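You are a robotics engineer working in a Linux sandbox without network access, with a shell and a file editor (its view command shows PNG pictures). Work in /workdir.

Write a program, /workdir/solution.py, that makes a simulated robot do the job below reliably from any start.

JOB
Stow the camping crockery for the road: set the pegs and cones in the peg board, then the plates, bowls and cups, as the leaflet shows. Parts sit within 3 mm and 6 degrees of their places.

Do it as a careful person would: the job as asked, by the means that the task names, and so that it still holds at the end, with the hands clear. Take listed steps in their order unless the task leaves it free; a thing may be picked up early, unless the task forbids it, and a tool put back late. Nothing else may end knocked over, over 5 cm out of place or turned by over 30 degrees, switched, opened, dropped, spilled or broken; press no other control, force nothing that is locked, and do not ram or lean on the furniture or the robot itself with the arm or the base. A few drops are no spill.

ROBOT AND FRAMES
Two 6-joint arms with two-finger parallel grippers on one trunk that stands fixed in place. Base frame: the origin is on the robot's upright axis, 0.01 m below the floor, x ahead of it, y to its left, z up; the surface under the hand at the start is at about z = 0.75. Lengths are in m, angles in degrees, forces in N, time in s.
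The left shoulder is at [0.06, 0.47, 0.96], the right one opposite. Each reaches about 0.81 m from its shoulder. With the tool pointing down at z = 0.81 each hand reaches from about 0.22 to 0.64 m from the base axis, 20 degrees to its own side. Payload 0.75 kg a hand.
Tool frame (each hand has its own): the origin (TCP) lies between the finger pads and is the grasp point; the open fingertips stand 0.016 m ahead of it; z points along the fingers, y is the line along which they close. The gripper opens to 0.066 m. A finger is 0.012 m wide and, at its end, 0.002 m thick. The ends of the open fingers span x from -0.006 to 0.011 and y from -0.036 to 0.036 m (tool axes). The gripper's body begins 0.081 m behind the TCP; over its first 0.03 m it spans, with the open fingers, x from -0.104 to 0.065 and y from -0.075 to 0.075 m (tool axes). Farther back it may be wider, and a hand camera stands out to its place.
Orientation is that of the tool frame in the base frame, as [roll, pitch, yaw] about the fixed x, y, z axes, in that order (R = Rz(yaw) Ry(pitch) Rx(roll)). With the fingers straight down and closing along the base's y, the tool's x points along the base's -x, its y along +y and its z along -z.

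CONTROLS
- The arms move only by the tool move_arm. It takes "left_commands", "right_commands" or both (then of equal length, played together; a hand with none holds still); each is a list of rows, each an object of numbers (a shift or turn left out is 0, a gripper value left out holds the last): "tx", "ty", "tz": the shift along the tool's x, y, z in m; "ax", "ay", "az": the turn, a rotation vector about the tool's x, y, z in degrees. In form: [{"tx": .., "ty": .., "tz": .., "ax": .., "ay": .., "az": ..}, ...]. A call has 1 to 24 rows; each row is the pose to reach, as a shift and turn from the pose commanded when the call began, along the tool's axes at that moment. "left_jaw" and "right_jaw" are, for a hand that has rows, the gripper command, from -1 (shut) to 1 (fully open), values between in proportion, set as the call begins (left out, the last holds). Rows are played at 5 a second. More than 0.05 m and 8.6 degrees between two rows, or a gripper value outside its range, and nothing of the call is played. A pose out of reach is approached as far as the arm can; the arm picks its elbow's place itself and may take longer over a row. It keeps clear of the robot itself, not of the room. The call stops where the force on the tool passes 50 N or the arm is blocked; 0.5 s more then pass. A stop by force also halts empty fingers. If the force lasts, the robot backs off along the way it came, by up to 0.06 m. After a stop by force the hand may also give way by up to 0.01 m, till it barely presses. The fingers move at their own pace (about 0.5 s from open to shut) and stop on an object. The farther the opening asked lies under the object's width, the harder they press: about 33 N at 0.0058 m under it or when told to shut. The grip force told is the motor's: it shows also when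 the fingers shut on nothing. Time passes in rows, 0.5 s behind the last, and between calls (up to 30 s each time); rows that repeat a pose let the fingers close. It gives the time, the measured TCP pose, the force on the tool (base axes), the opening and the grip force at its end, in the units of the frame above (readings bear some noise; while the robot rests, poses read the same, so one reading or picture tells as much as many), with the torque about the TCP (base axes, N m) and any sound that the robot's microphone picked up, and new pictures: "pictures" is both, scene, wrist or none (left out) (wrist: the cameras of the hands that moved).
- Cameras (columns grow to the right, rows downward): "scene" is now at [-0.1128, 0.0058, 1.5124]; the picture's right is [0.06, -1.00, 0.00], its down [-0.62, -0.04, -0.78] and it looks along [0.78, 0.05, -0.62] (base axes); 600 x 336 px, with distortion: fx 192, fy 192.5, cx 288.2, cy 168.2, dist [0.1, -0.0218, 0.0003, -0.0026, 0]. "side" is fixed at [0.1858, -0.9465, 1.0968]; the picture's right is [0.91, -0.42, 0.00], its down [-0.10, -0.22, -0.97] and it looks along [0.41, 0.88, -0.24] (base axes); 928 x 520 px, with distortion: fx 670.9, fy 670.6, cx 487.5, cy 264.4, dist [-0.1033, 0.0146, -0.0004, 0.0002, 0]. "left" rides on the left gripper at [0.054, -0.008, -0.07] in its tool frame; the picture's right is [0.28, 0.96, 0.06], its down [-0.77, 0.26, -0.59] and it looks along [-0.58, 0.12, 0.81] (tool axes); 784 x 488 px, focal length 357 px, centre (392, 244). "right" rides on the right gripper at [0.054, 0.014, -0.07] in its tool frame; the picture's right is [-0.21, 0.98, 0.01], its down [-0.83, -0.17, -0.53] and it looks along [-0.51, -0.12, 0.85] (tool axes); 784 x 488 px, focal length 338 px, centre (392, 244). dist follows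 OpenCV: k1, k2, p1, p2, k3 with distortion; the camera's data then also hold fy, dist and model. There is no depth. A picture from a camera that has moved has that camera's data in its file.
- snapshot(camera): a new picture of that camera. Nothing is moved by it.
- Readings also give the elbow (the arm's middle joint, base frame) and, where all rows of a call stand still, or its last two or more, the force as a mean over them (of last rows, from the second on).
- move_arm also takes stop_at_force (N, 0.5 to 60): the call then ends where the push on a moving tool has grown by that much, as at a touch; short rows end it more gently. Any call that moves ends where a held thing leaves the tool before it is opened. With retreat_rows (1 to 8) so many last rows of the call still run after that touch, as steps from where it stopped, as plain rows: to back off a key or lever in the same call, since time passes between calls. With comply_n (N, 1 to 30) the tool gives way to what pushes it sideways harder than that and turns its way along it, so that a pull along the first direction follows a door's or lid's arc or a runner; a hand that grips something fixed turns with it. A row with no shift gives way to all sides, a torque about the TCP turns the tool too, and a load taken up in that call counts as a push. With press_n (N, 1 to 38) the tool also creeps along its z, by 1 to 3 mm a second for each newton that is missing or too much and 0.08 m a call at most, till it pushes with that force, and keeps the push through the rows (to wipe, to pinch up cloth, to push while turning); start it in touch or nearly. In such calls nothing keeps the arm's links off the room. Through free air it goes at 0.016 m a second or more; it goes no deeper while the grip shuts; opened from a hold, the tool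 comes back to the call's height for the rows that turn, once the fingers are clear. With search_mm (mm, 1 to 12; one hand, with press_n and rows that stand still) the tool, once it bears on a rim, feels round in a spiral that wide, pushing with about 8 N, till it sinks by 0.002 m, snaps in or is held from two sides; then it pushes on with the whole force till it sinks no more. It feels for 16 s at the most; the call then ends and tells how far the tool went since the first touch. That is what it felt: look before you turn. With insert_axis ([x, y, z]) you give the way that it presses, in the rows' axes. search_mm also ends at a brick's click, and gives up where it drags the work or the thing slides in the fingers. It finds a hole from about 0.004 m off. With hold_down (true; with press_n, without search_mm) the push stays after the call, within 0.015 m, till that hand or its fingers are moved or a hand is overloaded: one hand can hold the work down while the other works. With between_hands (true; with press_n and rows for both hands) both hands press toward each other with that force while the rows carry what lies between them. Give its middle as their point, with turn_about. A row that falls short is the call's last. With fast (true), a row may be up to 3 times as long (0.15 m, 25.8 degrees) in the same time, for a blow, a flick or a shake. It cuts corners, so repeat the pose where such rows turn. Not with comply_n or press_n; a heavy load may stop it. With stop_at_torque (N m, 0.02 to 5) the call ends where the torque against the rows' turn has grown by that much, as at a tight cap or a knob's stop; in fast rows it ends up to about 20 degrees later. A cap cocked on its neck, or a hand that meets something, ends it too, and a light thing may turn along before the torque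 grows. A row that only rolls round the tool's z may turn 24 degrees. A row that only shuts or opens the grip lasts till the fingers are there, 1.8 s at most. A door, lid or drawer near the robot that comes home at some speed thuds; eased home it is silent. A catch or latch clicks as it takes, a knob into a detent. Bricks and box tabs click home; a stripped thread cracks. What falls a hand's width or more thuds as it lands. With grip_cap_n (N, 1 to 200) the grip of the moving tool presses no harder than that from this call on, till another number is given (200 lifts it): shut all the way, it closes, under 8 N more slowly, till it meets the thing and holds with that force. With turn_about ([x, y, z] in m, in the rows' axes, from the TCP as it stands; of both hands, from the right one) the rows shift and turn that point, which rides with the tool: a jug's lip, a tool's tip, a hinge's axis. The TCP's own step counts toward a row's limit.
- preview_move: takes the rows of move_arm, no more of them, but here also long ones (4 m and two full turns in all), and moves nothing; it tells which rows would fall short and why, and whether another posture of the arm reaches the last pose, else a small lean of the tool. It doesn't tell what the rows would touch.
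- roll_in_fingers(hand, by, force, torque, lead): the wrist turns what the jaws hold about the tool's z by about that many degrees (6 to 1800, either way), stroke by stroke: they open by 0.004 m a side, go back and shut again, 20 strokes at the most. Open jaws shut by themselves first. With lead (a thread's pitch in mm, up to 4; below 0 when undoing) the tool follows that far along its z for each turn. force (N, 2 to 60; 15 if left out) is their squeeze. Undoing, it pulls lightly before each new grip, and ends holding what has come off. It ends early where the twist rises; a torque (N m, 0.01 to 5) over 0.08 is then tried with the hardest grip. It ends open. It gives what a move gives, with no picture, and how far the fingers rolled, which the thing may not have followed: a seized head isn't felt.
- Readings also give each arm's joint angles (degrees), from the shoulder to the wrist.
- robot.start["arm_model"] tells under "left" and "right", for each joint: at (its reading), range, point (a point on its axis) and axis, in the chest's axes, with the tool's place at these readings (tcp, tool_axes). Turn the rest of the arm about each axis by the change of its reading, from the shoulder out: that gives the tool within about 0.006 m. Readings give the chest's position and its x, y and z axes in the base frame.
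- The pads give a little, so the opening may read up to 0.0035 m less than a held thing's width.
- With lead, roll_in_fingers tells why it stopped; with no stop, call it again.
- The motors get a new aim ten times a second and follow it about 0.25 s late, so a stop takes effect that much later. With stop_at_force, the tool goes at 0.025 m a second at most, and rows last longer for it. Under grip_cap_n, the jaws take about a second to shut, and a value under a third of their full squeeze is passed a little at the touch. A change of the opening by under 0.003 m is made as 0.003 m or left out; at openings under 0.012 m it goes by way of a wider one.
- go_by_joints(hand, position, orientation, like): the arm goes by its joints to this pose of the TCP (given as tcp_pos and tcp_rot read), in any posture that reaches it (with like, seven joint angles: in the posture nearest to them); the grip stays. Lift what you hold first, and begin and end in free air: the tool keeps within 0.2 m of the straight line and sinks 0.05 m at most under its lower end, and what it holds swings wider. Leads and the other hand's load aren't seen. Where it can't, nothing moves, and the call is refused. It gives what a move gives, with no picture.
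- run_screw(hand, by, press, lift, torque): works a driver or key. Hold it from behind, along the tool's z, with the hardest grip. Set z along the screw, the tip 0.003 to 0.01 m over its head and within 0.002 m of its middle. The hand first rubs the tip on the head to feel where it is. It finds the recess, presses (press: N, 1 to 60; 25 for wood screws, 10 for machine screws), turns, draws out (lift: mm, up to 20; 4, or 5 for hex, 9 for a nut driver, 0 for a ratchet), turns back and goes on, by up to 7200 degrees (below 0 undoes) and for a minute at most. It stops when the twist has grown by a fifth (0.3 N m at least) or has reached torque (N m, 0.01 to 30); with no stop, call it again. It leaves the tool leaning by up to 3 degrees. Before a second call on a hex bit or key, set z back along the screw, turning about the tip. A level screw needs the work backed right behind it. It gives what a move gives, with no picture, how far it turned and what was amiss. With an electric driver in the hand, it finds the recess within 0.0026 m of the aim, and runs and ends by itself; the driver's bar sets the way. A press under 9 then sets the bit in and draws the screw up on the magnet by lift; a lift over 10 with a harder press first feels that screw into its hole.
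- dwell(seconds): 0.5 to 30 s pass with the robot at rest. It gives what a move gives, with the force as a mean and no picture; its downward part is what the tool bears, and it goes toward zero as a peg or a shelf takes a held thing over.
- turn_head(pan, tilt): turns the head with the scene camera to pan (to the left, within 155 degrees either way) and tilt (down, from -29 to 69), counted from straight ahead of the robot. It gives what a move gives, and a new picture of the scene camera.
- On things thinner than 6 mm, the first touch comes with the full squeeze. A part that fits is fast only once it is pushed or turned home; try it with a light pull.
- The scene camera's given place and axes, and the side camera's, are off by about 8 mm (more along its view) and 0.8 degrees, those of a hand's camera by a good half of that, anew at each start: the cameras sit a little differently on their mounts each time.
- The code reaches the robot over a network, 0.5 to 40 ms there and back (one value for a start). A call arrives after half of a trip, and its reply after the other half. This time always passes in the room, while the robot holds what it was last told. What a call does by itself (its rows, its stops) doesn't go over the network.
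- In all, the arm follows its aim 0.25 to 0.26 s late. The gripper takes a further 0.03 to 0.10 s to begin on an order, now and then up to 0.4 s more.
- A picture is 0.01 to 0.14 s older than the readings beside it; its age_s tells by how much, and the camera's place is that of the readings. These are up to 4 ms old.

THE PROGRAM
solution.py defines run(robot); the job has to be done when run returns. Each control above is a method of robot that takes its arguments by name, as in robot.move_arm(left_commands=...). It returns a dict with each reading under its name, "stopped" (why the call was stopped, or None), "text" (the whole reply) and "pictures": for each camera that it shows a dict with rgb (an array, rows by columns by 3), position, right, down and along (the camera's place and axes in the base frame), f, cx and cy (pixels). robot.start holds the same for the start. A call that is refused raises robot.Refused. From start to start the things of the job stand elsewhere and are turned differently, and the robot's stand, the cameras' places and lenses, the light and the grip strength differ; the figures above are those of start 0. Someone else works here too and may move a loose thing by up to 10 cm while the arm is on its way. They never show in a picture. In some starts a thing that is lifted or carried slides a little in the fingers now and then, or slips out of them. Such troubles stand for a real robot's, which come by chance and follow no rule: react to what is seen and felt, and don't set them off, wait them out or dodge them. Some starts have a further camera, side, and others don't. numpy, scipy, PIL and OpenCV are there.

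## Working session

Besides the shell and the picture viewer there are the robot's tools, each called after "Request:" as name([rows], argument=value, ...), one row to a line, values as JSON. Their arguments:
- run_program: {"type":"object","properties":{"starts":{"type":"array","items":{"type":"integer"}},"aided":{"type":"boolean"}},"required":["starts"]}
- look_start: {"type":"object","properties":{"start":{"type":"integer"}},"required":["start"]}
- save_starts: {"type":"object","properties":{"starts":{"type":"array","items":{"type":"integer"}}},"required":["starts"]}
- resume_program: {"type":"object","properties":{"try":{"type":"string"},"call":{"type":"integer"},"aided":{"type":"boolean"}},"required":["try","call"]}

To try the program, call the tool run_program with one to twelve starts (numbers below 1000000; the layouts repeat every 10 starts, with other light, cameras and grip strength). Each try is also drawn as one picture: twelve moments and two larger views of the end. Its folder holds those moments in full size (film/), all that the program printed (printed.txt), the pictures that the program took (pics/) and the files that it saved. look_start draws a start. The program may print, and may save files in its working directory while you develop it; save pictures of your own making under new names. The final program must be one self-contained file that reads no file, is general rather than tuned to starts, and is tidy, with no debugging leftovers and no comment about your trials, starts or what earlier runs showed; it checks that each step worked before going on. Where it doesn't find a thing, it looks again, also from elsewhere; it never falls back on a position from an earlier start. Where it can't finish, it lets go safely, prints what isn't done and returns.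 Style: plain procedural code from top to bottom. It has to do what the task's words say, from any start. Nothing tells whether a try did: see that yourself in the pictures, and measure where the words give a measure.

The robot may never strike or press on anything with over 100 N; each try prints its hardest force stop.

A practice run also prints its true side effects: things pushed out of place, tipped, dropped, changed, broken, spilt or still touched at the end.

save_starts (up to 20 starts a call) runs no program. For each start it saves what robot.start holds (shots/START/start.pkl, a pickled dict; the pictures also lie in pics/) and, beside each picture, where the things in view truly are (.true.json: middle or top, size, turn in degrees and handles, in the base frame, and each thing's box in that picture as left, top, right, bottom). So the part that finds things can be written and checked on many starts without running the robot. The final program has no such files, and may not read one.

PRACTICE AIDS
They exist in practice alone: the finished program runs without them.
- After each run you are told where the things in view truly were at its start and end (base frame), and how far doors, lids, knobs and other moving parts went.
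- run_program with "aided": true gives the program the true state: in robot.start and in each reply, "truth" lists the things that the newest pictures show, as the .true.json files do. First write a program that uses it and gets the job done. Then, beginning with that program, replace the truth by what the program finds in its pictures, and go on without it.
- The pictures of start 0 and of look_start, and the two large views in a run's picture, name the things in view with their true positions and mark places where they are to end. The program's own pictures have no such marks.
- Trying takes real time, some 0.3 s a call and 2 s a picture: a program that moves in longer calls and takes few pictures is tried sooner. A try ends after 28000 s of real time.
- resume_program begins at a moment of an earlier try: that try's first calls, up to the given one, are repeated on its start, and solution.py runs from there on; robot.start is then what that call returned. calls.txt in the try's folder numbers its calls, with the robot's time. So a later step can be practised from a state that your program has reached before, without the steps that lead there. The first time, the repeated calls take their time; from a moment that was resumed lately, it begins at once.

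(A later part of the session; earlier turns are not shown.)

```bash
cd /workdir && sed -n 420,900p final_solution.py
```

```text
def number_holes(view, spots, height):
    """Number the spots of an empty board by where their lattice ends: (hole indices, pixels) or None."""
    places, members = on_level(view, spots, height)[:, :2], np.zeros(len(spots), bool)
    for seed in places:
        steps = [places[np.argmin(norm(places - seed - step, axis=1))] - seed for step in ([0, -PITCH], [PITCH, 0])]
        if max(norm(steps[0] - [0, -PITCH]), norm(steps[1] - [PITCH, 0])) > 0.6 * PITCH or abs(np.linalg.det(steps)) < 1e-3:
            continue
        cells = (places - seed) @ inv(steps)
        for span in (1.5, 2.5, 3.5, 5.5, 5.5):
            good = (norm(cells - cells.round(), axis=1) < 0.17) & (np.abs(cells).max(1) < span)
            mapping = np.linalg.lstsq(np.c_[places, np.ones(len(places))][good], cells[good].round(), rcond=None)[0]
            cells = places @ mapping[:2] + mapping[2]
        if good.sum() > members.sum():
            members, lattice = good, cells[good].round()
    if members.sum() < 8 or (np.ptp(lattice, axis=0) < 2).any():
        return None
    to_picture, scores = cv2.findHomography(lattice, spots[members], cv2.RANSAC, 2)[0], {}
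    if to_picture is None:
        return None
    for hole in HOLES:
        window = np.median(lattice, axis=0).round() - hole + HOLES
        shown = sample(view.clear, cv2.perspectiveTransform(window[None], to_picture)[0]) > 0.9
        found = norm(window[:, None] - lattice, axis=2).min(1) < 0.5
        scores[tuple(window[0])] = found.sum() - 0.7 * (shown & ~found).sum()
    second, first = sorted(scores, key=scores.get)[-2:]
    cells = (lattice - first).astype(int)
    inside = ((cells >= 0) & (cells <= HOLES[-1])).all(1)
    return (cells[inside] @ [1, 6], spots[members][inside]) if scores[first] > scores[second] + 1.5 else None


def fit_camera(view, points, pixels, doubt):
    """The camera pose that shows the points at the pixels, what they tell of it, and the misfits."""
    fitted, total = Record(**vars(view)), np.zeros(6)
    prior = np.diag(np.repeat([doubt, doubt / 0.25], 3) ** -2.0)
    for round_ in range(7):
        misfit = pixels - project(fitted, points)
        slopes = -pixel_motion(fitted, points, rigid_shifts(points, fitted.pose[:3, 3], fitted.pose[:3, :3].T))
        weights = 1 / (0.25 ** 2 + (norm(misfit, axis=1) ** 2 / 4 if round_ > 1 else np.zeros(len(points))))
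        told = np.einsum('n,nai,naj->ij', weights, slopes, slopes)
        total += np.linalg.solve(told + prior, np.einsum('n,nai,na->i', weights, slopes, misfit) - prior @ total)
        fitted.pose = view.pose @ small_move(total)
    return fitted.pose, told, norm(pixels - project(fitted, points), axis=1)


def near_grid(w, view, spots, slack):
    """Pair spots with holes that are expected within slack of them: (hole indices, pixels) or None."""
    if len(spots) < 2:
        return None
    holes = hole_places(w.board, w.scale)
    gaps = (holes[None] - on_level(view, spots, w.board[2, 3])[:, None])[..., :2]
    shifts = gaps[norm(gaps, axis=2) < slack]
    if len(shifts) < 2:
        return None
    width = max(0.003, slack / 3)
    shift = shifts[np.argmax(np.exp(-(norm(shifts[:, None] - shifts, axis=2) / width) ** 2).sum(1))]
    distances = norm(gaps - shift, axis=2) / width
    for limit in (6, 3, 1.5):
        good, nearest = distances.min(1) < 1, distances.argmin(1)
        if good.sum() < 2:
            return None
        pose = fit_camera(view, holes[nearest[good]], spots[good], slack / 3)[0]
        distances = norm(project(view, holes, pose)[None] - spots[:, None], axis=2) / limit
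    good = distances.min(1) < 1
    return (distances.argmin(1)[good], spots[good]) if good.sum() >= 2 else None


def find_finger_edges(arm, views):
    """The camera's lens, points on the open fingers' outline, where they are seen, and the outline's normals."""
    brightest = np.max([view.rgb.mean(2) for view in views], axis=0)
    points, normals = [], []
    for side in (-1, 1):
        corners = finger_points(FINGER_END, OPENING, side)
        for a, b, first, last in ((0, 1, 0.3, 0.7), (1, 5, 0.12, 0.55), (2, 6, 0.1, 0.5)):
            along = unit(np.diff(project(views[0], corners[[a, b]], arm.mount), axis=0)[0])
            points += [corners[a] + part * (corners[b] - corners[a]) for part in np.linspace(first, last, 6)]
            normals += [[along[1], -along[0]]] * 6
    points, normals = np.array(points), np.array(normals)
    pixels = project(views[0], points, arm.mount)
    offsets, strengths = find_edges(brightest, pixels, normals, 14)
    good = strengths > 0.5 * np.median(strengths)
    return Record(f=views[0].f, centre=views[0].centre), points[good], (pixels + offsets[:, None] * normals)[good], normals[good]


CALIBRATION_DOUBT = np.r_[DEG * np.array([1.2, 0.3, 0.3, 3, 1.5, 3]), [0.003, 0.003, 0.005], [0.5 * DEG] * 3, [0.002] * 3]


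def calibrate(w):
    """Fit the board's place and scale, the joints' zero errors and the cameras' mounts to all sightings."""
    def apply(x):
        w.board, w.scale = frame(x[:3], rotation(UP * x[3])), x[4]
        for arm, own in zip(w.arms, x[5:].reshape(2, -1) * CALIBRATION_DOUBT):
            arm.offsets, arm.mount, arm.base_shift = own[:6], arm.given_mount @ small_move(own[6:12]), own[12:]

    def misfit(x):
        apply(x)
        parts = [x[5:], [(x[2] - TABLE_Z - BOARD_THICKNESS) / 0.01, (x[4] - 1) / 0.06]]
        for arm in w.arms:
            for seen in arm.sightings:
                camera = w.board @ frame(seen.on_board[:3, 3] * w.scale, seen.on_board[:3, :3])
                parts.append(seen.weight @ as_six(inv(camera) @ true_pose(arm, seen.joints) @ arm.mount))
            if arm.finger_edges:
                lens, points, pixels, normals = arm.finger_edges
                parts.append(((project(lens, points, arm.mount) - pixels) * normals).sum(1))
        return np.concatenate(parts)

    fit = least_squares(misfit, w.calibration, loss='soft_l1', f_scale=3, x_scale='jac', max_nfev=40)
    w.calibration = fit.x
    apply(fit.x)
    for arm in w.arms:
        arm.pose = true_pose(arm, arm.joints)


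def sight_board(w, arm, view):
    """Add a picture of the board to the calibration, if its holes can be told apart."""
    spots = dark_spots(view, w.board[2, 3])
    match = near_grid(w, view, spots, 0.024) if len(arm.sightings) > 3 else number_holes(view, spots, w.board[2, 3])
    if match is None or len(match[0]) < 5:
        return
    pose, told, misfit = fit_camera(view, hole_places(w.board, w.scale)[match[0]], match[1], 0.1)
    if np.median(misfit) < 0.6:
        on_board = inv(w.board) @ pose
        on_board[:3, 3] /= w.scale
        spread = inv(told + 100 * np.eye(6)) + np.diag(np.repeat([0.25 * MM, 0.05 * DEG], 3) ** 2)
        if not any(each.sightings for each in w.arms):
            w.calibration[:4] = as_six(view.pose @ inv(on_board))[[0, 1, 2, 5]]
        arm.sightings.append(Record(joints=view.joints, on_board=on_board, weight=np.linalg.cholesky(inv(spread)).T))
        calibrate(w)


# ---------------------------------------------------------------- finding the parts

# Each part's outer profile (radius, height) as it is stowed, from the face that it rests on.
PROFILES = {'peg': [(6.1, 0), (6.1, 65.4), (2.6, 70.3)], 'cone': [(21.8, 0), (21.8, 12), (16.9, 36)], 'pin': [(3.9, 0), (3.9, 13.7)],
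            'plate': [(54.7, 0), (69.9, 25.6)], 'bowl': [(29.2, 0), (46.8, 47.2)], 'cup': [(30.7, 0), (24.7, 71.1)]}
FLOORS = {'plate': (51.7, 3.9), 'bowl': (26.6, 4.2)}
HUES = {'teal': (175, 40), 'orange': (21, 18), 'red': (5, 19), 'yellow': (43, 17), 'blue': (220, 30)}
KIT = {'teal': ('plate', 2), 'orange': ('bowl', 2), 'red': ('cup', 1), 'yellow': ('cup', 1), 'blue': ('cup', 1),
       'grey': ('cone', 3), 'white': ('peg', 8)}
RESTING_TILTS = {'peg': (0, 75, 90, 90, 105), 'cone': (0, 38, 101, 101, 180), 'plate': (0, 0, 12, 30),
                 'bowl': (0, 0, 20, 70), 'cup': (0, 20, 95, 95, 95, 180)}
NESTING = {'plate': 0.007, 'bowl': 0.0102}
FAINT = 15
STANDING = np.array([1, 1, 0.1, 0, 0, 0])
SLIDING = np.array([1, 1, 1, 0, 0, 0])
LOOSE = np.array([3 * MM] * 3 + [4 * DEG] * 3)


def profile(w, thing):
    return MM * w.scale * np.array(PROFILES[thing.kind])


def outline(w, thing, view, poses, count):
    """Points on the part's visible edges at each pose, their pixels and the edges' normals."""
    shape = profile(w, thing)
    eye = np.einsum('nji,nj->ni', poses[:, :3, :3], view.pose[:3, 3] - poses[:, :3, 3])
    facing, distance = np.arctan2(eye[:, 1:2], eye[:, :1]), norm(eye[:, :2], axis=1, keepdims=True) + 1e-6
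    spacing = (2 * shape[-1, 1] + np.pi * (shape[0, 0] + 2 * shape[-1, 0])) / count
    points, tangents, halves = [], [], []

    def on_shape(angle, radius, height):
        return np.stack(np.broadcast_arrays(radius * np.cos(angle), radius * np.sin(angle), height), -1)

    for low, high in zip(shape, shape[1:]):
        rise = high - low
        halves.append(np.arccos(np.clip((low[0] + rise[0] * (eye[:, 2:] - low[1]) / rise[1]) / distance, -1, 1)))
        steps = int(norm(rise) / spacing) + 1
        radii, heights = (low + (np.arange(steps)[:, None] + 0.5) / steps * rise).T
        for angle in (facing - halves[-1], facing + halves[-1]):
            points.append(on_shape(angle, radii, heights))
            tangents.append(on_shape(angle, rise[0] + 0 * radii, rise[1]) * (np.sin(halves[-1]) > 0.2)[..., None])
    for end, open_to_eye, arc in ((0, eye[:, 2:] < 0, np.pi), (-1, eye[:, 2:] > shape[-1, 1], 2 * np.pi)):
        half, steps = np.where(open_to_eye, np.pi, halves[end]), int(arc * shape[end, 0] / spacing) + 2
        angle = facing + half * np.linspace(-1, 1, 2 * steps + 1)[1::2]
        points.append(on_shape(angle, *shape[end]))
        tangents.append(on_shape(angle + np.pi / 2, 1.0 * (half > 0.2), 0))
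    if thing.kind in DISHES:
        for under in [other for other in w.things if other.kind == thing.kind and other.place and other is not thing]:
            apart = norm(under.pose[:2, 3] - poses[:, :2, 3], axis=1)[:, None, None] > 0.02
            tangents = [tangent * (apart | (point[..., 2:] > shape[-1, 1] - NESTING[thing.kind])) for point, tangent in zip(points, tangents)]
        angle = facing + np.linspace(0, 2 * np.pi, count // 2, endpoint=False)
        points.append(on_shape(angle, *MM * w.scale * np.array(FLOORS[thing.kind])))
        sight = eye[:, None] - points[-1]
        at_rim = points[-1] + sight * (shape[-1, 1] - points[-1][..., 2:]) / np.maximum(sight[..., 2:], MM)
        tangents.append(on_shape(angle + np.pi / 2, 1.0 * (norm(at_rim[..., :2], axis=2) < shape[-1, 0] - 0.006), 0))
    points = np.concatenate(points, 1) @ poses[:, :3, :3].transpose(0, 2, 1) + poses[:, None, :3, 3]
    tangents = unit(np.concatenate(tangents, 1)) @ poses[:, :3, :3].transpose(0, 2, 1)
    pixels = project(view, points)
    return points, pixels, unit(project(view, points + 0.1 * MM * tangents) - pixels)[..., ::-1] * [1, -1]


def surface(shape, pose, count=24):
    angles = np.linspace(0, 2 * np.pi, count, endpoint=False)
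    return transform(pose, (shape[:, None, [0, 0, 1]] * np.c_[np.cos(angles), np.sin(angles), np.ones(count)]).reshape(-1, 3))


def middle(w, thing, pose=None):
    return transform(thing.pose if pose is None else pose, UP * profile(w, thing)[-1, 1] / 2)


def colour_map(view, colour):
    """Where the picture may show the given colour."""
    if colour not in view.maps:
        hue, saturation, value = cv2.split(cv2.cvtColor(cv2.GaussianBlur(view.rgb, (0, 0), 1.2) / 255, cv2.COLOR_RGB2HSV))
        light = np.percentile(value[view.clear > 0], 75)
        if colour == 'white':
            mask = (saturation < 0.48) & (value > 0.36 * light)
        elif colour == 'grey':
            mask = (saturation < 0.35) & (value < 0.62 * light)
        else:
            centre, width = HUES[colour]
            mask = (np.abs((hue - centre + 180) % 360 - 180) < width) & (saturation > (0.15 if centre > 90 else 0.5))
        view.maps[colour] = mask.astype(np.uint8)
    return view.maps[colour]


def edge_map(view):
    """Each pixel's edge direction as a doubled angle's cosine and sine, faded where the edge is faint."""
    if 'edges' not in view.maps:
        soft = cv2.GaussianBlur(view.rgb, (0, 0), 0.9)
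        across, down = cv2.Sobel(soft, -1, 1, 0) / 8, cv2.Sobel(soft, -1, 0, 1) / 8
        parts = np.dstack([(across ** 2 - down ** 2).sum(2), (2 * across * down).sum(2), (across ** 2 + down ** 2).sum(2)])
        parts = cv2.GaussianBlur(parts, (0, 0), 0.8)
        view.maps['edges'] = parts[..., :2] / (parts[..., 2:] + FAINT)
    return view.maps['edges']


def skin(w, thing, pose, margin=0.0):
    """Points all over the part's side."""
    shape = profile(w, thing)
    heights = np.linspace(0, shape[-1, 1], 7)
    return surface(np.c_[np.interp(heights, shape[:, 1], shape[:, 0]) + margin, heights], pose)


def open_to_view(w, view, thing, pose):
    """Where neither the fingers nor a nearer part cover a part at this pose."""
    mask, eye, own = view.clear.copy(), view.pose[:3, 3], skin(w, thing, pose)
    for other in w.things:
        if other is not thing and other.pose is not None:
            points = skin(w, other, other.pose, 1.5 * MM)
            offset = points.mean(0) - own.mean(0)
            if norm(offset[:2]) < 0.012 or points[:, 2].min() > own[:, 2].max() or points[:, 2].max() < own[:, 2].mean():
                nearer = offset[2] > 0
            else:
                nearer = norm((points.mean(0) - eye)[:2]) < norm((own.mean(0) - eye)[:2])
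            ahead = points[(points - eye) @ view.pose[:3, 2] > 0.003]
            if nearer and len(ahead):
                fill_hull(mask, project(view, ahead), 0)
    return mask


def showing(w, thing, views, pose):
    """The views that show most of a part at this pose from near by."""
    chosen = []
    for view in views:
        _, pixels, normals = (each[0] for each in outline(w, thing, view, pose[None], 40))
        edge = norm(normals, axis=1)
        if sample(open_to_view(w, view, thing, pose), pixels) @ edge > 0.55 * edge.sum() and norm((view.pose - pose)[:3, 3]) < 0.5:
            chosen.append(view)
    return chosen


def likeness(w, thing, views, poses):
    """From 0 to 1, how well the views show the part's outline and colour at each pose."""
    if len(poses) > 3000:
        return np.concatenate([likeness(w, thing, views, some) for some in np.array_split(poses, len(poses) // 2000 + 1)])
    shape = profile(w, thing)
    core = surface(np.array([shape[0] * 0.6 + [0, 0.2 * shape[-1, 1]], shape[-1] * [0.6, 0.85]]), np.eye(4), 5)
    core = core @ poses[:, :3, :3].transpose(0, 2, 1) + poses[:, None, :3, 3]
    total, weight = np.zeros(len(poses)), np.full(len(poses), 0.15)
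    for view in views:
        mask = open_to_view(w, view, thing, poses[0]) if len(poses) == 1 else view.clear
        pixels = project(view, core)
        shown = sample(mask, pixels)
        coloured = (sample(colour_map(view, thing.colour), pixels) * shown).sum(1) / (shown.sum(1) + 0.01)
        shown, likely = shown.mean(1), coloured > 0.45
        if likely.any():
            _, pixels, normals = outline(w, thing, view, poses[likely], 36)
            seen = sample(mask, pixels) * norm(normals, axis=2)
            doubled = np.stack([normals[..., 0] ** 2 - normals[..., 1] ** 2, 2 * normals.prod(2)], 2)
            along = np.maximum((sample(edge_map(view), pixels) * doubled).sum(2), 0) ** 2
            shown[likely] = seen.sum(1) / (norm(normals, axis=2).sum(1) + 0.01)
            total[likely] += (shown ** 2 * coloured)[likely] * (along * seen).sum(1) / (seen.sum(1) + 0.01)
        weight += shown ** 2
    return total / weight


def fit_part(w, thing, views, pose, doubt, reaches=(8, 5, 3, 2, 2), axes=np.eye(3), pivot=None):
    """Move the pose till the outline lies on the views' edges; gives it and the share of the outline that does."""
    total, start = np.zeros(6), pose
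    pivot = pose[:3, 3] if pivot is None else pivot
    masks = [open_to_view(w, view, thing, pose) for view in views]
    prior = np.diag(np.maximum(doubt, 1e-6) ** -2.0)
    for reach in reaches:
        slopes, offsets, firm = [], [], []
        for view, mask in zip(views, masks):
            points, pixels, normals = (each[0] for each in outline(w, thing, view, pose[None], 110))
            seen = sample(mask, pixels) * norm(normals, axis=1) > 0.9
            if seen.sum() > 8:
                offset, strength = find_edges(view.rgb, pixels[seen], normals[seen], reach)
                motion = pixel_motion(view, points[seen], rigid_shifts(points[seen], pivot + total[:3] @ axes, axes))
                slopes.append(np.einsum('na,nai->ni', normals[seen], motion))
                offsets.append(offset)
                firm.append(strength ** 2 / (strength ** 2 + 25))
        if not slopes:
            return start, 0.0
        slopes, offsets, firm, step = np.concatenate(slopes), np.concatenate(offsets), np.concatenate(firm), np.zeros(6)
        for width in (reach, reach / 2, reach / 3):
            weighted = slopes.T * firm / (1 + ((offsets - slopes @ step) / width) ** 2) ** 2 / 2
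            step = np.linalg.solve(weighted @ slopes + prior, weighted @ offsets - prior @ total)
        total += step
        pose = shifted(turn_about(pivot, total[3:] @ axes) @ start, total[:3] @ axes)
    return pose, np.sum((np.abs(offsets - slopes @ step) < 1.3) & (firm > 0.4)) / max(len(firm), 24)


def best_fit(w, thing, views, starts, doubt, enough=0.84, **options):
    """Fit from one starting pose after another, till enough of the outline lies on edges."""
    best = starts[0], 0.0
    for start in starts:
        fit = fit_part(w, thing, views, start, doubt, (12, 8, 5, 3, 2, 2), **options)
        if fit[1] > best[1] + 0.04:
            best = fit
        if best[1] > enough:
            break
    return best


def landmarks(w, view):
    """The holes, pegs and cones that a view shows on the board: their places in the board's frame, and their pixels."""
    holes, spots = near_grid(w, view, dark_spots(view, w.board[2, 3]), 0.011) or ([], [])
    points, pixels = list(hole_places(w.board, w.scale)[holes]), list(spots)
    for thing in w.things if len(holes) < 8 else []:
        if thing.place and thing.kind in PINNED:
            pose, share = fit_part(w, thing, [view], thing.place.pose, SLIDING * 1.5 * MM, (6, 3, 2))
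            if share > 0.85:
                points.append(middle(w, thing, thing.place.pose))
                pixels.append(project(view, middle(w, thing, pose)))
    return transform(inv(w.board), np.reshape(points, (-1, 3))), np.reshape(pixels, (-1, 2))


def over_board(w, places):
    return (np.abs(transform(inv(w.board), places)[..., :2]) < BOARD_HALF * w.scale).all(-1)


def move_board(w, motion):
    """The board lies loose: take its places and what is on it along when it has moved."""
    for thing in w.things:
        if thing.pose is not None and not thing.holder and over_board(w, thing.pose[:3, 3]):
            thing.pose = motion @ thing.pose
    for place in w.places + w.spare_holes:
        place.pose = motion @ place.pose
    w.board = motion @ w.board


def anchored(w, views):
    """Let the board follow what the views show of it, then correct each view's pose by the board."""
    for view in views:
        view.pose = true_pose(view.arm, view.joints) @ view.arm.mount
    sighted = [(view, points, pixels) for view in views for points, pixels in [landmarks(w, view)] if len(points)]
    told, pull = np.diag(np.array([0.9 * MM, 0.9 * MM, 0.2 * DEG]) ** -2), np.zeros(3)
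    for view, points, pixels in sighted:
        places = transform(w.board, points)
        slopes = pixel_motion(view, places, rigid_shifts(places, w.board[:3, 3])[:, [0, 1, 5]])
        weight = 1 / (1.5 + len(points))
        told += weight * np.einsum('nai,naj->ij', slopes, slopes)
        pull += weight * np.einsum('nai,na->i', slopes, pixels - project(view, places))
    x, y, turn = np.linalg.solve(told, pull)
    move_board(w, shifted(turn_about(w.board[:3, 3], UP * turn), [x, y, 0]))
    for view, points, pixels in sighted:
        view.pose = fit_camera(view, transform(w.board, points), pixels, 0.0008)[0]
    return views


def both_views(w):
    return anchored(w, [snapshot(w, arm) for arm in w.arms])


def level_under(w, places):
    """The height of the table, or of the board or a holder on it, under each place."""
    on_holder = (norm(places[:, None, :2] - np.reshape(w.sockets, (-1, 2)), axis=2) < 0.034).any(1)
    return w.board[2, 3] - BOARD_THICKNESS * w.scale * ~(on_holder | over_board(w, places))


def spread_poses(low, high, count, height):
    """About count upright poses, spread evenly between two corners."""
    step = np.sqrt(np.subtract(high, low).prod() / count)
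    x, y = np.meshgrid(np.arange(low[0], high[0], step), np.arange(low[1], high[1], step))
    poses = np.tile(np.eye(4), (x.size, 1, 1))
    poses[:, :3, 3] = np.c_[x.ravel(), y.ravel(), np.full(x.size, height)]
    return poses


def best_poses(poses, scores, count, apart):
    chosen, scores = [], scores.copy()
    while len(chosen) < count and scores.max() > 0.1:
        chosen.append(poses[scores.argmax()])
        scores[norm(poses[:, :2, 3] - chosen[-1][:2, 3], axis=1) < apart] = 0
    return np.array(chosen)


def coarser(view, factor):
    rgb, clear = (cv2.resize(image, None, fx=1 / factor, fy=1 / factor, interpolation=cv2.INTER_AREA) for image in (view.rgb, view.clear))
    return Record(rgb=rgb, clear=clear, pose=view.pose, f=view.f / factor, centre=(view.centre + 0.5) / factor - 0.5, maps={})


def resting_poses(w, thing, places):
    """A pose in which the part may stand or lie, with its middle over each of the places."""
    shape, count = profile(w, thing), len(places)
    tilts, headings = w.random.choice(RESTING_TILTS[thing.kind], count) * DEG, w.random.uniform(0, 2 * np.pi, count)
    poses = np.tile(np.eye(4), (count, 1, 1))
    poses[:, :3, :3] = Rotation.from_euler('ZY', np.c_[headings, tilts]).as_matrix()
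    poses[:, :2, 3] = places[:, :2] - poses[:, :2, 2] * shape[-1, 1] / 2
    poses[:, 2, 3] = level_under(w, places) + (np.c_[np.sin(tilts), -np.cos(tilts)] @ shape.T).max(1)
    return poses


def jiggled(w, thing, poses, size):
    shape = profile(w, thing)
    moves = np.tile(np.eye(4), (len(poses), 1, 1))
    moves[:, :3, :3] = Rotation.from_rotvec(w.random.normal(0, size / norm(shape[-1] * [1, 0.5]), (len(poses), 3))).as_matrix()
    moves[:, :3, 3] = w.random.normal(0, size, (len(poses), 3)) + (UP - moves[:, :3, 2]) * shape[-1, 1] / 2
    return poses @ moves


def is_another(w, thing, poses):
    """Which of the poses are those of a like part that is known, or have been ruled out."""
    likes = [other for other in w.things + w.ruled_out if other.colour == thing.colour and other.pose is not None and other is not thing]
    known = np.reshape([middle(w, other) for other in likes], (-1, 3))
    middles = poses[:, :3, 3] + poses[:, :3, 2] * profile(w, thing)[-1, 1] / 2
    room = [0.03, 0.03, 0.55 * NESTING[thing.kind]] if thing.kind in DISHES else 0.012
    return (norm((middles[:, None] - known) / room, axis=2) < 1).any(1)


def finding(w, thing, views, pose, doubt):
    """The pose near this one that fits best, how clearly the views show the part there, ends and all, and whether that is sure."""
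    pose, share = fit_part(w, thing, views, pose, doubt, (4, 3, 2, 2))
    if share < 0.72:
        return Record(pose=pose, clarity=0, sure=False)
    score, *beside = (likeness(w, thing, views, (pose @ frame(UP * along))[None])[0] for along in (0, -0.009, 0.009))
    clarity = share ** 3 * (score - max(beside)) * (score > 0.3)
    return Record(pose=pose, clarity=clarity, sure=clarity > 0.035 and (share > 0.95 or len(views) > 2 and (share > 0.9 or clarity > 0.13)))


def seek_standing(w, thing, views, low, high):
    """Findings of such parts, upright, between two corners."""
    poses, findings = spread_poses(low, high, 60000, w.board[2, 3]), []
    if thing.kind not in PINNED:
        poses[:, 2, 3] = level_under(w, poses[:, :3, 3])
    scores = likeness(w, thing, views, poses) * ~is_another(w, thing, poses)
    for pose in best_poses(poses, scores, 45 if thing.kind == 'peg' else 10, 0.012):
        near = spread_poses(pose[:2, 3] - 3 * MM, pose[:2, 3] + 3 * MM, 64, pose[2, 3])
        findings.append(finding(w, thing, views, near[likeness(w, thing, views, near).argmax()], STANDING * 3 * MM))
    return findings


def seek_fallen(w, thing, views, centre, reach):
    """Findings of such parts in any attitude round a place, sought from coarse to fine."""
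    poses = resting_poses(w, thing, centre + w.random.uniform(-reach, reach, (30000, 3)))
    poses[:, 2, 3] += 0.04 * w.random.random(len(poses)) ** 4
    for factor in (4, 4, 3, 2, 2, 1, 1):
        shown = [coarser(view, min(factor, 2) if thing.kind == 'peg' else factor) for view in views]
        scores = sum(likeness(w, thing, [view], poses) for view in shown)
        best = best_poses(poses, scores * ~is_another(w, thing, poses), 20 + 10 * factor, 0.012 if thing.kind == 'peg' else 0.006)
        if not len(best):
            return []
        poses = np.r_[best, jiggled(w, thing, np.repeat(best, 100, 0), factor * 0.8 * MM)]
    return [finding(w, thing, views, pose, LOOSE) for pose in best if len(showing(w, thing, views, pose)) > 1]


def right_way_round(w, peg, views, pose):
    """A lying peg's two ends look much alike: turn and shift its pose till the pin is where one is seen."""
    pin, reverse = Record(kind='pin', colour=peg.colour), frame(UP * profile(w, peg)[-1, 1], rotation([np.pi, 0, 0]))
    poses = np.array([way @ frame(UP * along * MM) for way in (pose, pose @ reverse) for along in range(-20, 21)])
    return poses[np.argmax(likeness(w, peg, views, poses) + likeness(w, pin, views, poses @ frame(-UP * PIN * w.scale)) / 2)]


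def distinct(w, thing, findings, earlier=()):
    """The findings that are worth a look, clearest first: one for each spot, and none at the spots of earlier ones."""
    chosen = []
    for found in sorted(findings, key=lambda each: -each.clarity):
        gaps = [norm(middle(w, thing, found.pose) - middle(w, thing, other.pose)) for other in [*chosen, *earlier]]
        if found.clarity > 0.02 and min(gaps, default=1) > 0.022 and not is_another(w, thing, found.pose[None])[0]:
```

```bash
cd /workdir && cat src/g_handle.py src/h_job.py
```

```text
# ---------------------------------------------------------------- choosing grips

PAD = np.array([0.0035, 0, 0.006])
TIP = np.array([0.0035, 0, 0.0163])
JAW_OPENING = {'peg': 0.028, 'cone': OPENING, 'plate': 0.018, 'bowl': 0.02, 'cup': OPENING}
SQUEEZE = {'peg': 200, 'cone': 200, 'plate': 200, 'bowl': 200, 'cup': 16}
BACK_OFF = frame([0, 0, -0.045])
TOO_AWKWARD = 12


def nested(w, pose):
    """Whether a dish at this pose sits in one that is stowed."""
    return any(other.place and other.kind in DISHES and norm(pose[:3, 3] - other.place.pose[:3, 3] - 0.014 * UP) < 0.011 for other in w.things)


def is_near(pose, target):
    return norm((pose - target)[:3, 3]) < 0.012 and pose[2, 2] > np.cos(10 * DEG)


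def is_upturned(pose):
    return pose[2, 2] < -0.7


def grips(w, thing, source, target):
    """Ways to hold a part: a cost, and the tool's pose in the part's frame before and after the fingers shut."""
    shape = profile(w, thing)
    if thing.kind in DISHES:
        wall = unit(shape[1] - shape[0])
        depth = 0.013 + NESTING[thing.kind] if nested(w, source) else 0.0115 if nested(w, target) else 0.019
        radius, height = shape[1] - (depth + PAD[2] - TIP[2]) * wall - [1.8 * MM * (1 - nested(w, source)), 0]
        on_rim = {(extra, roll): tool_pose([-radius, 0, height], 0, np.arctan2(*wall) + extra * DEG, roll * DEG) @ frame(-PAD)
                  for extra in ([0] if is_near(source, target) else range(-8, 41, 8)) for roll in (-90, 90)}
        return [(min((extra / 14) ** 2, abs(extra) / 8), pose, on_rim[0, roll]) for (extra, roll), pose in on_rim.items()]
    height = {'peg': 0.047 * w.scale, 'cone': 0.016, 'cup': shape[-1, 1] - 0.015}[thing.kind]
    easiest, tilts = (150, range(114, 169, 6)) if is_upturned(source) else (15, range(-66, 73, 6))
    across = {tilt: tool_pose(UP * height, 0, tilt * DEG) @ frame(-PAD) for tilt in tilts}
    return [(((tilt - easiest) / 45) ** 2, pose, pose) for tilt, pose in across.items()]


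def best_side(w, arm, thing, pose, grip):
    """From which side of the part, standing or lying at this pose, the hand best holds it: (cost, tool pose)."""
    axis, options = pose[:3, 2], []
    upright = abs(axis[2]) > 0.9 or thing.kind in DISHES
    level = unit(np.cross(axis, heading(bearing(arm, pose[:3, 3])) if upright else UP))
    facing = frame(pose[:3, 3], np.c_[np.cross(level, axis), level, axis])
    for turn in range(-175, 176, 7) if upright else (0, 180):
        tool = facing @ frame(axes=rotation(UP * turn * DEG)) @ grip
        if not upright:
            tips = transform(tool, FINGER_END[:2])
            tool = shifted(tool, UP * max(0, (level_under(w, tips) - tips[:, 2]).max() + 1.5 * MM))
        options.append((posture(arm, tool)[1] if tool[2, 2] < -0.25 else np.inf, tool))
    spread = 0.8 * profile(w, thing)[0, 0] if thing.kind in DISHES else 0.01
    stack = [each for each in w.things if each is thing or each.pose is not None and norm(each.pose[:2, 3] - pose[:2, 3]) < spread]
    return cheapest(options, lambda tool: posture(arm, tool @ BACK_OFF)[1] / 4 + crowding(
        w, arm, [between(tool, tool @ BACK_OFF, part) for part in (0, 0.3, 0.6, 1)], JAW_OPENING[thing.kind], stack))


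def plan_carry(w, thing, source, place):
    """The best way to take a part from a pose to a place in one grip: its cost, the arm and the tool's poses."""
    best, target = Record(cost=TOO_AWKWARD, arm=None), place.pose
    for arm, (cost, loose, shut) in product(w.arms, sorted(grips(w, thing, source, target), key=first_of)):
        if max(norm((pose[:3, 3] - arm.shoulder)[:2]) for pose in (source, target)) < 0.86 and cost < best.cost:
            put_cost, put = best_side(w, arm, thing, target, shut)
            if cost + put_cost < best.cost:
                take_cost, take = best_side(w, arm, thing, source, loose)
                if cost + put_cost + take_cost < best.cost:
                    best = Record(cost=cost + put_cost + take_cost, arm=arm, thing=thing, place=place,
                                  take=take, held=take @ inv(loose) @ shut, put=put)
    return best


def stopovers(w, thing):
    """Where a part may be left to be gripped anew: in a spare hole, or on its side if it stands on its head."""
    if is_upturned(thing.pose):
        return [Record(pose=pose) for pose in resting_poses(w, thing, np.tile(middle(w, thing), (60, 1))) if abs(pose[2, 2]) < 0.3]
    return [spare for spare in w.spare_holes if thing.kind in PINNED and gap_to_parts(w, spare.pose[None, :3, 3] + 0.01 * UP) > 0.029]


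def plan_step(w, things, place):
    """The next carry that brings one of the parts to the place, or to a stopover from which another grip does."""
    things = [thing for thing in things if not is_upturned(thing.pose)] or things[:1]
    direct = min((plan_carry(w, thing, thing.pose, place) for thing in things), key=lambda carry: carry.cost)
    best = direct.cost if direct.arm else np.inf, direct
    for stopover in stopovers(w, things[0]):
        if best[0] > 3:
            onward = plan_carry(w, things[0], stopover.pose, place)
            for thing in things if onward.arm else []:
                carry = plan_carry(w, thing, thing.pose, stopover)
                if carry.arm:
                    best = min(best, (2.5 + max(carry.cost, onward.cost), carry), key=first_of)
    if not best[1].arm:
        for thing in things:
            w.ruled_out.append(Record(**vars(thing)))
            lose(thing)
        raise Trouble('no grip takes it to its place')
    return best[1]


# ---------------------------------------------------------------- taking and putting

IN_FINGERS = np.array([4 * MM, MM, 4 * MM, 3 * DEG, 8 * DEG, 3 * DEG])


def offset_from(pose, target):
    """How far a part lies beside its target and above it, and by what angle it leans."""
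    return norm(pose[:2, 3] - target[:2, 3]), pose[2, 3] - target[2, 3], norm(turn_onto(pose[:3, 2], target[:3, 2]))


def settle(w, arm, goal, point, tolerance):
    """Correct the tool's pose until a point that rides with it stands within tolerance over its goal."""
    for _ in range(4):
        miss = transform(arm.pose, point) - transform(goal, point)
        print('   settle', six(miss))  #DEV
        if norm(miss * [1, 1, 0.4]) < tolerance:
            return
        move(w, arm, goal, pace=0.008)


def take(w, carry):
    """Pick the part up, after checking that it still is where it was seen."""
    arm, thing = carry.arm, carry.thing
    set_jaw(w, arm, JAW_OPENING[thing.kind], 1, grip_cap_n=SQUEEZE[thing.kind])
    travel(w, arm, carry.take @ BACK_OFF)
    views = [snapshot(w, arm)]
    starts = [shifted(thing.pose, MM * np.array([x, y, 0])) for x, y in product((0, -5, 5), repeat=2)]
    pose, share = best_fit(w, thing, views, starts, LOOSE * [0.6, 0.6, 0.6, 0.1, 0.1, 0.1])
    print('  before grip', LOG.n, six(pose_error(pose, thing.pose)), '%.2f %.2f' % (share, likeness(w, thing, views, pose[None])[0])); mark(w, views[0], thing, pose)  #DEV
    if share < 0.65:
        lose(thing)
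        raise Trouble('it is not where it was')
    shift = pose[:3, 3] - thing.pose[:3, 3]
    thing.pose, goal = shifted(thing.pose, shift), shifted(carry.take, shift)
    move(w, arm, goal, pace=0.015)
    settle(w, arm, goal, PAD, 1.5 * MM)
    grip = inv(carry.held) @ carry.take @ inv(arm.pose) @ thing.pose
    set_jaw(w, arm, 0, 5)
    print('  shut', LOG.n, six([arm.gap]), arm.squeeze, six(pose_error(arm.pose, goal)))  #DEV
    grip[1, 3] = (inv(shifted(carry.held, shift)) @ thing.pose)[1, 3]
    if arm.gap < (0.8 * MM if thing.kind in DISHES else profile(w, thing)[0, 0]):
        lose(thing)
        raise Trouble('the fingers shut on nothing')
    arm.held, arm.grip, arm.held_gap, arm.taken_at = thing, grip, arm.gap, arm.pose
    thing.holder, thing.set_down = arm, False


def see_held(w, arm):
    """Measure with both cameras how the part lies in the fingers; tells whether they could."""
    thing, views = arm.held, both_views(w)
    pad = transform(arm.pose, PAD)
    starts = [shifted(turn_about(pad, arm.pose[:3, 1] * turn * DEG) @ thing.pose, UP * rise * MM)
              for turn, rise in product((0, -10, 10, -22, 22, -36, 36), (0, -5, -10, -15, -20, -25, 5))]
    pose, share = best_fit(w, thing, views, starts, IN_FINGERS, axes=arm.pose[:3, :3].T, pivot=pad)
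    if thing.kind in PINNED:
        starts = [pose @ frame(UP * along * MM) for along in (0, -6, -12, -18)]
        pose, share = best_fit(w, thing, views, starts, IN_FINGERS, 0.96, axes=arm.pose[:3, :3].T, pivot=pad)
    print('  held', LOG.n, six(as_six(frame(-PAD) @ inv(arm.pose) @ pose @ inv(arm.grip) @ frame(PAD))), '%.2f %.2f' % (share, likeness(w, thing, views, pose[None])[0]), *[v.fix for v in views], six([arm.gap])); [mark(w, v, thing, pose) for v in views]  #DEV
    if share > 0.6:
        thing.pose, arm.grip = pose, inv(arm.pose) @ pose
    return share > 0.6


def tool_over(arm, near, target, height):
    """The tool's pose, turned least from near, that holds the part upright at a height over the target."""
    tool = frame(axes=rotation(turn_onto((near @ arm.grip)[:3, 2], target[:3, 2]))) @ near
    return shifted(tool, target[:3, 3] + UP * height - (tool @ arm.grip)[:3, 3])


# Heights over its place at which a part arrives, is lined up, and is checked on its way down.
DESCENTS = {'peg': (30, 17, 11, 5, -2), 'cone': (30, 17, 11, 5, -2), 'plate': (90, 54, 35, 18, 8, 3, 0),
            'bowl': (90, 34, 18, 8, 3, 0), 'cup': (60, 15, 3, -1)}


def release_height(w, carry):
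    """How high over its place a dish has to be let go, so that the fingers don't touch the dish under it."""
    if carry.is_stack or not nested(w, carry.place.pose):
        return -np.inf
    foot, rim = profile(w, carry.thing)
    wall, tip = unit(rim - foot), transform(inv(carry.arm.grip), TIP)
    depth = (rim - [norm(tip[:2]), tip[2]]) @ wall
    return (depth + 3 * MM) / wall[1] - NESTING[carry.thing.kind] * w.scale


def lower(w, carry):
    """Let the part down into its place, aiming anew at each step, till it is there or something holds it up."""
    arm, thing, target = carry.arm, carry.thing, carry.place.pose
    heights = np.unique(np.maximum(MM * w.scale * np.array(DESCENTS[thing.kind][1:]), release_height(w, carry)))[::-1]
    height = offset_from(thing.pose, target)[1]
    if thing.kind in PINNED and height > 6 * MM:
        height = heights[0]
    heights = heights[min(np.sum(heights > height + 3 * MM), len(heights) - 2):]
    lead = transform(arm.grip, -UP * PIN * w.scale) if thing.kind in PINNED else middle(w, thing, arm.grip)
    settle(w, arm, tool_over(arm, carry.put, target, heights[0]), lead, 0.9 * MM)
    for height in heights[1:]:
        for _ in range(3):
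            move(w, arm, tool_over(arm, carry.put, target, height), pace=0.003, free=False)
            print('   down', six([height]), six(transform(arm.pose, lead) - target[:3, 3])[:2], six(offset_from(thing.pose, target)[1:2]), arm.force)  #DEV
            if offset_from(thing.pose, target)[1] < max(height, 0) + 2 * MM:
                break
        else:
            return


def has_slid(carry):
    """Whether the part, as it lies in the fingers now, needs the hand elsewhere than planned."""
    change = pose_error(tool_over(carry.arm, carry.put, carry.place.pose, 0), carry.put)
    return norm(change[:3]) > 0.012 or norm(change[3:]) > 8 * DEG


def bring_over(w, carry):
    arm, target = carry.arm, carry.place.pose
    move(w, arm, shifted(arm.pose, 0.025 * UP), pace=0.005, free=False)
    if has_slid(carry):
        cost, side = best_side(w, arm, carry.thing, target, inv(arm.grip))
        print('  new side %.1f' % cost)  #DEV
        if cost > TOO_AWKWARD:
            raise Trouble('it lies askew in the fingers')
        carry.put = side
    travel(w, arm, within_reach(arm, tool_over(arm, carry.put, target, MM * DESCENTS[carry.thing.kind][0]), REACH - MM))


def watch(w, carry, turn=0):
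    way = [between(carry.arm.pose, carry.put, 0.5), carry.put, carry.put @ BACK_OFF]
    look_at(w, partner(w, carry.arm), carry.place.pose[:3, 3] + 0.03 * UP, turn=turn, passing=way)


def is_down(w, carry, tolerance):
    beside, above, _ = offset_from(carry.thing.pose, carry.place.pose)
    print('  at', six(carry.thing.pose[:3, 3] - carry.place.pose[:3, 3]), 'lean %.1f' % (_ / DEG), six([release_height(w, carry)]))  #DEV
    height = release_height(w, carry)
    ceiling = max(height + 2.5 * MM, np.clip(5 * tolerance, 4 * MM, 9 * MM))
    return height - 1.5 * MM < above < ceiling and beside < (5 * MM if carry.thing.kind in PINNED else tolerance)


def put(w, carry):
    """Set the held part down at its place, watched by the other hand."""
    if is_near(carry.thing.pose, carry.place.pose):
        carry.put = tool_over(carry.arm, carry.arm.pose, carry.place.pose, 0)
        move(w, carry.arm, shifted(carry.arm.pose, 0.006 * UP), pace=0.003, free=False)
    else:
        bring_over(w, carry)
    watch(w, carry)
    turns = [36, -36]
    for tolerance in MM * np.array([0.7, 0.7, 0.9, 1.1, 1.3, 1.6, 2, 4]):
        while not see_held(w, carry.arm):
            if not turns:
                raise Trouble('it cannot be made out in the fingers')
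            watch(w, carry, turns.pop())
        if is_down(w, carry, tolerance):
            return
        if has_slid(carry):
            bring_over(w, carry)
            watch(w, carry)
        else:
            lower(w, carry)
    raise Trouble('it does not go into its place')


def see_at_rest(w, arm, thing):
    """Measure with both cameras where a part has come to rest."""
    if thing.kind not in PINNED:
        look_at(w, arm, middle(w, thing), 0.23)
    views = both_views(w)
    expected = frame(thing.pose[:3, 3]) if thing.pose[2, 2] > 0.9 else thing.pose
    starts = [shifted(expected, MM * np.array([x, y, z])) for x, y, z in product((0, -3, 3), (0, -3, 3), (-1, -7))]
    thing.pose, share = best_fit(w, thing, views, starts, LOOSE)
    print('  put', LOG.n, '%.2f %.2f' % (share, likeness(w, thing, views, thing.pose[None])[0]), *[v.fix for v in views]); [mark(w, v, thing, thing.pose) for v in views]  #DEV
    if share < 0.65:
        lose(thing)
        raise Trouble('it did not stay where it was put')


def let_go(w, arm):
    """Ease the squeeze, open the fingers and draw back."""
    thing = arm.held
    arm.held, thing.holder, thing.set_down = None, None, True
    set_jaw(w, arm, 0, grip_cap_n=1)
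    set_jaw(w, arm, JAW_OPENING[thing.kind])
    move(w, arm, arm.pose @ BACK_OFF, pace=0.012)
    see_at_rest(w, arm, thing)


def press_level(w, arm, thing, target):
    """With the fingertips, push down the high side of a dish that leans in the one under it."""
    radius, height = MM * w.scale * np.array(FLOORS[thing.kind])
    spot = shifted(target, UP * (height - 7 * MM) - (radius - 0.014) * unit(thing.pose[:3, 2] * [1, 1, 0]))
    cost, goal = min((best_side(w, arm, thing, spot, tool_pose(0 * UP, 0, tilt * DEG) @ frame(-TIP)) for tilt in range(0, 46, 9)), key=first_of)
    print('  press', LOG.n, 'cost %.1f' % cost, six(thing.pose[:3, 3] - target[:3, 3]), thing.pose[:3, 2])  #DEV
    if cost < TOO_AWKWARD:
        set_jaw(w, arm, 0)
        travel(w, arm, shifted(goal, 0.035 * UP))
        move(w, arm, goal, pace=0.003, free=False)
        print('  pressed', six(pose_error(arm.pose, goal)), arm.force)  #DEV
        move(w, arm, shifted(goal, 0.035 * UP), pace=0.006, free=False)
        see_at_rest(w, arm, thing)


def rise(w, arm):
    """Get a hand up and out from between the parts."""
    if arm.pose[2, 3] < w.board[2, 3] + 0.1:
        back = arm.pose if arm.held else arm.pose @ BACK_OFF
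        move(w, arm, back, shifted(back, UP * max(0, w.board[2, 3] + 0.12 - back[2, 3])), pace=0.012, free=False)


def put_down(w, arm):
    """Lower a part that cannot be set in any place to where it was taken from."""
    rise(w, arm)
    travel(w, arm, within_reach(arm, shifted(arm.taken_at, 0.04 * UP), REACH - MM))
    points = transform(arm.pose, np.r_[load_points(w, arm), [TIP]])
    move(w, arm, shifted(arm.pose, -UP * min(0.04, (points[:, 2] - level_under(w, points)).min())), pace=0.004, free=False)


def carry_out(w, carry):
    """Take the part to its place; if it will not go there, set it back."""
    arm, source = carry.arm, Record(pose=carry.thing.pose)
    carry.is_stack = nested(w, source.pose)
    take(w, carry)
    for carry.place in (carry.place, carry.place, source):
        try:
            put(w, carry)
            break
        except Trouble as trouble:
            if not arm.held:
                raise
            print('TROUBLE held', LOG.n, trouble)  #DEV
            rise(w, arm)
            find_board(w, look_round(w, partner(w, arm), w.board[:3, 3]))
    else:
        put_down(w, arm)
    let_go(w, arm)
    if nested(w, carry.place.pose) and offset_from(carry.thing.pose, carry.place.pose)[2] > 2.2 * DEG:
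        press_level(w, arm, carry.thing, carry.place.pose)


# ---------------------------------------------------------------- the job

# How far off its place (mm) a part may be measured after each further try.
TOLERANCES = (1.9, 1.9, 2.1, 2.3, 2.5, 2.7, 2.9, 3)


def places_in_order(w, plan):
    """Each part's colour and pose, in the leaflet's order of steps; within a step, far from the nearer arm first."""
    cups = {plan[colour]: colour for colour in ('red', 'yellow', 'blue')}
    steps = [[('white', np.add(plan['teal'], step), 0) for step in ((1, 1), (1, -1), (-1, 1), (-1, -1))],
             [('white', np.add(plan['orange'], step), 0) for step in ((0, 1), (0, -1), (1, 0), (-1, 0))],
             [('grey', hole, 0) for hole in cups],
             [('teal', plan['teal'], lift) for lift in (0, NESTING['plate'])],
             [('orange', plan['orange'], lift) for lift in (0, NESTING['bowl'])],
             [(colour, hole, 0) for hole, colour in cups.items()]]
    places = []
    for step in steps:
        step = [Record(kind=KIT[colour][0], colour=colour, hole=tuple(map(int, hole)), pose=frame(hole_place(w, hole) + UP * lift * w.scale),
                       tolerances=list(TOLERANCES)) for colour, hole, lift in step]
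        shoulder = w.arms[int(np.mean([place.hole[0] for place in step]) > 2.5)].shoulder
        places += sorted(step, key=lambda place: -norm((place.pose[:3, 3] - shoulder)[:2]))
    return places


def sits_well(thing, place, tolerance):
    """Whether the part's foot and a point higher on its axis both lie within tolerance of their places."""
    misses = transform(thing.pose, np.outer([0, 0.03], UP)) - transform(place.pose, np.outer([0, 0.03], UP))
    return norm(misses * [1, 1, 0.67], axis=1).max() < tolerance and offset_from(thing.pose, place.pose)[2] < 4.5 * DEG


def empty_places(w):
    return [place for place in w.places if not any(thing.place is place for thing in w.things)]


def fill(w, place, tolerance):
    """One try at bringing a part to the place."""
    for thing in w.things:
        if thing.pose is None and not thing.sought:
            find_again(w, thing)
    things = [thing for thing in w.things if thing.colour == place.colour and not thing.place and thing.pose is not None]
    things = [thing for thing in things if offset_from(thing.pose, place.pose)[0] < 0.02] or things
    if not things:
        w.ruled_out.clear()
        for thing in w.things:
            thing.sought = False
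        raise Trouble('the part was not found')
    if things[0].set_down and sits_well(things[0], place, tolerance):
        things[0].place = place
        return
    t0 = _tm.process_time()  #DEV
    carry = plan_step(w, things, place)
    print('CARRY', LOG.n, place.colour, place.hole, carry.arm.name, 'direct' if carry.place is place else 'relay', 'cost %.1f' % carry.cost, 'from', six(carry.thing.pose[:3, 3]), 'tilt %.0f' % (np.arccos(-carry.take[2, 2]) / DEG), 'cpu %.1f' % (_tm.process_time() - t0))  #DEV
    carry_out(w, carry)
    print('  REST', place.colour, six(carry.thing.pose[:3, 3] - carry.place.pose[:3, 3]), 'lean %.1f' % (offset_from(carry.thing.pose, carry.place.pose)[2] / DEG), 'board', six(as_six(w.board) - np.r_[w.calibration[:3], 0, 0, w.calibration[3]])[[0, 1, 5]])  #DEV
    for other in w.things:
        if other.place and other.colour == place.colour and sits_well(carry.thing, other.place, 2 * MM):
            lose(other)
    if sits_well(carry.thing, place, tolerance):
        carry.thing.place = place


def describe(place):
    return f'the {place.colour} {place.kind} at column {place.hole[0] + 1}, row {place.hole[1] + 1}'


def free_hands(w):
    """After a failed step, put down what is held and get both hands up."""
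    for arm, step in product(w.arms, (put_down, let_go, rise)):
        try:
            if arm.held or step is rise:
                step(w, arm)
        except Trouble as trouble:
            print(f'Freeing the {arm.name} hand: {trouble}.')


def inspect(w):
    """Look over the board from both sides; a part that a second look also finds off its place has to be stowed again."""
    checkpoint(w, 'end')  #DEV
    for arm in w.arms:
        check_parts(w, find_board(w, look_round(w, arm, hole_place(w, (2.5 - 1.2 * arm.side, 1.3)))))
    for thing in w.things:
        if thing.place and not sits_well(thing, thing.place, 3 * MM):
            print('DOUBT', thing.colour)  #DEV
            check_parts(w, anchored(w, look_round(w, nearer_arm(w, thing.pose[:3, 3]), thing.pose[:3, 3], 0.24)))
        if thing.place and not sits_well(thing, thing.place, 3 * MM):
            thing.place = None


def stow(w):
    """Fill the places in their order, inspecting after each kind of part; go no further than a place that cannot be filled."""
    while empty_places(w):
        place = empty_places(w)[0]
        if not place.tolerances:
            if 'DROPS' in globals() and place.colour != 'white': print('NOT FILLED', describe(place)); w.places = [p for p in w.places if p.colour != place.colour or any(t.place is p for t in w.things)]; continue  #DEV
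            raise Trouble(f'{describe(place)} could not be stowed')
        try:
            checkpoint(w, place.colour)  #DEV
            if LOG.n > 1500: raise SystemError('too long')  #DEV
            fill(w, place, MM * place.tolerances.pop(0))
            if all(other.kind != place.kind for other in empty_places(w)):
                inspect(w)
        except Trouble as trouble:
            print('TROUBLE', LOG.n, end=' ')  #DEV
            print(f'Stowing {describe(place)}: {trouble}.')
            free_hands(w)


def run(robot):
    w = make_world(robot)
    try:
        if not w.places:  #DEV_IF
            w.places = places_in_order(w, first_look(w))
            w.spare_holes = [Record(pose=frame(hole_place(w, (col, 0)))) for col in (2, 3, 1, 4)]
            print([(p.colour[0], *p.hole) for p in w.places[11:]], [t.colour for t in w.things if t.pose is None])  #DEV
            print('board', w.calibration[:5] * [1000, 1000, 1000, 1 / DEG, 100], 'cost', w.fit.cost, len(w.fit.fun))  #DEV
        stow(w)
    except Trouble as trouble:
        print(f'Stopped: {trouble}.')
    free_hands(w)
    for arm in w.arms:
        try:
            park(w, arm)
        except Trouble as trouble:
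            print(f'Drawing back the {arm.name} hand: {trouble}.')
    left_over = [describe(place) for place in empty_places(w)] if w.places else ['everything']
    print('Not stowed: ' + '; '.join(left_over) + '.' if left_over else 'Everything is stowed.')
```

```bash
cd /workdir && cat an36.py && grep -E "^  at|REST" runs/031_start42/printed.txt | tail -24
```

```text
import glob,re,sys,numpy as np,collections
np.set_printoptions(precision=2,suppress=True,linewidth=200)
num=lambda s:[float(x) for x in re.findall(r'-?\d+\.?\d*',s)]
K={'red':'cup','blue':'cup','yellow':'cup'}
A=collections.defaultdict(list); F=collections.defaultdict(list)
for f in sorted(sum((glob.glob('runs/%s*/out.txt'%a) for a in sys.argv[1:]),[])):
    L=open(f).read().split('\n')
    for l in L:
        if l.startswith('  at '): at=num(l)[:2]
        if l.startswith('  REST'): c=l.split()[1]; A[K.get(c,c)].append(at+num(l)[:2])
    i=max(i for i,l in enumerate(L) if l.endswith(' end')) if 'Everything' in L[-2] else len(L)
    G=collections.defaultdict(list)
    for l in L[i:]:
        if l.startswith('  check'): c=l.split()[1]; v=num(l); G[c,v[0],v[1]].append(v[2:6])
    for (c,_,_),v in G.items(): F[K.get(c,c)].append(np.mean(v,0))
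for k,v in A.items():
    v=np.array(v); d=v[:,2:]-v[:,:2]; f=np.array(F[k]); r=np.linalg.norm(f[:,:2],axis=1)
    print(k,len(v),'at',v[:,:2].mean(0),v[:,:2].std(0),'release shift',d.mean(0),d.std(0),'| final',len(f),f.mean(0),'worst',np.sort(r)[-5:],'lean',f[:,3].max())
```

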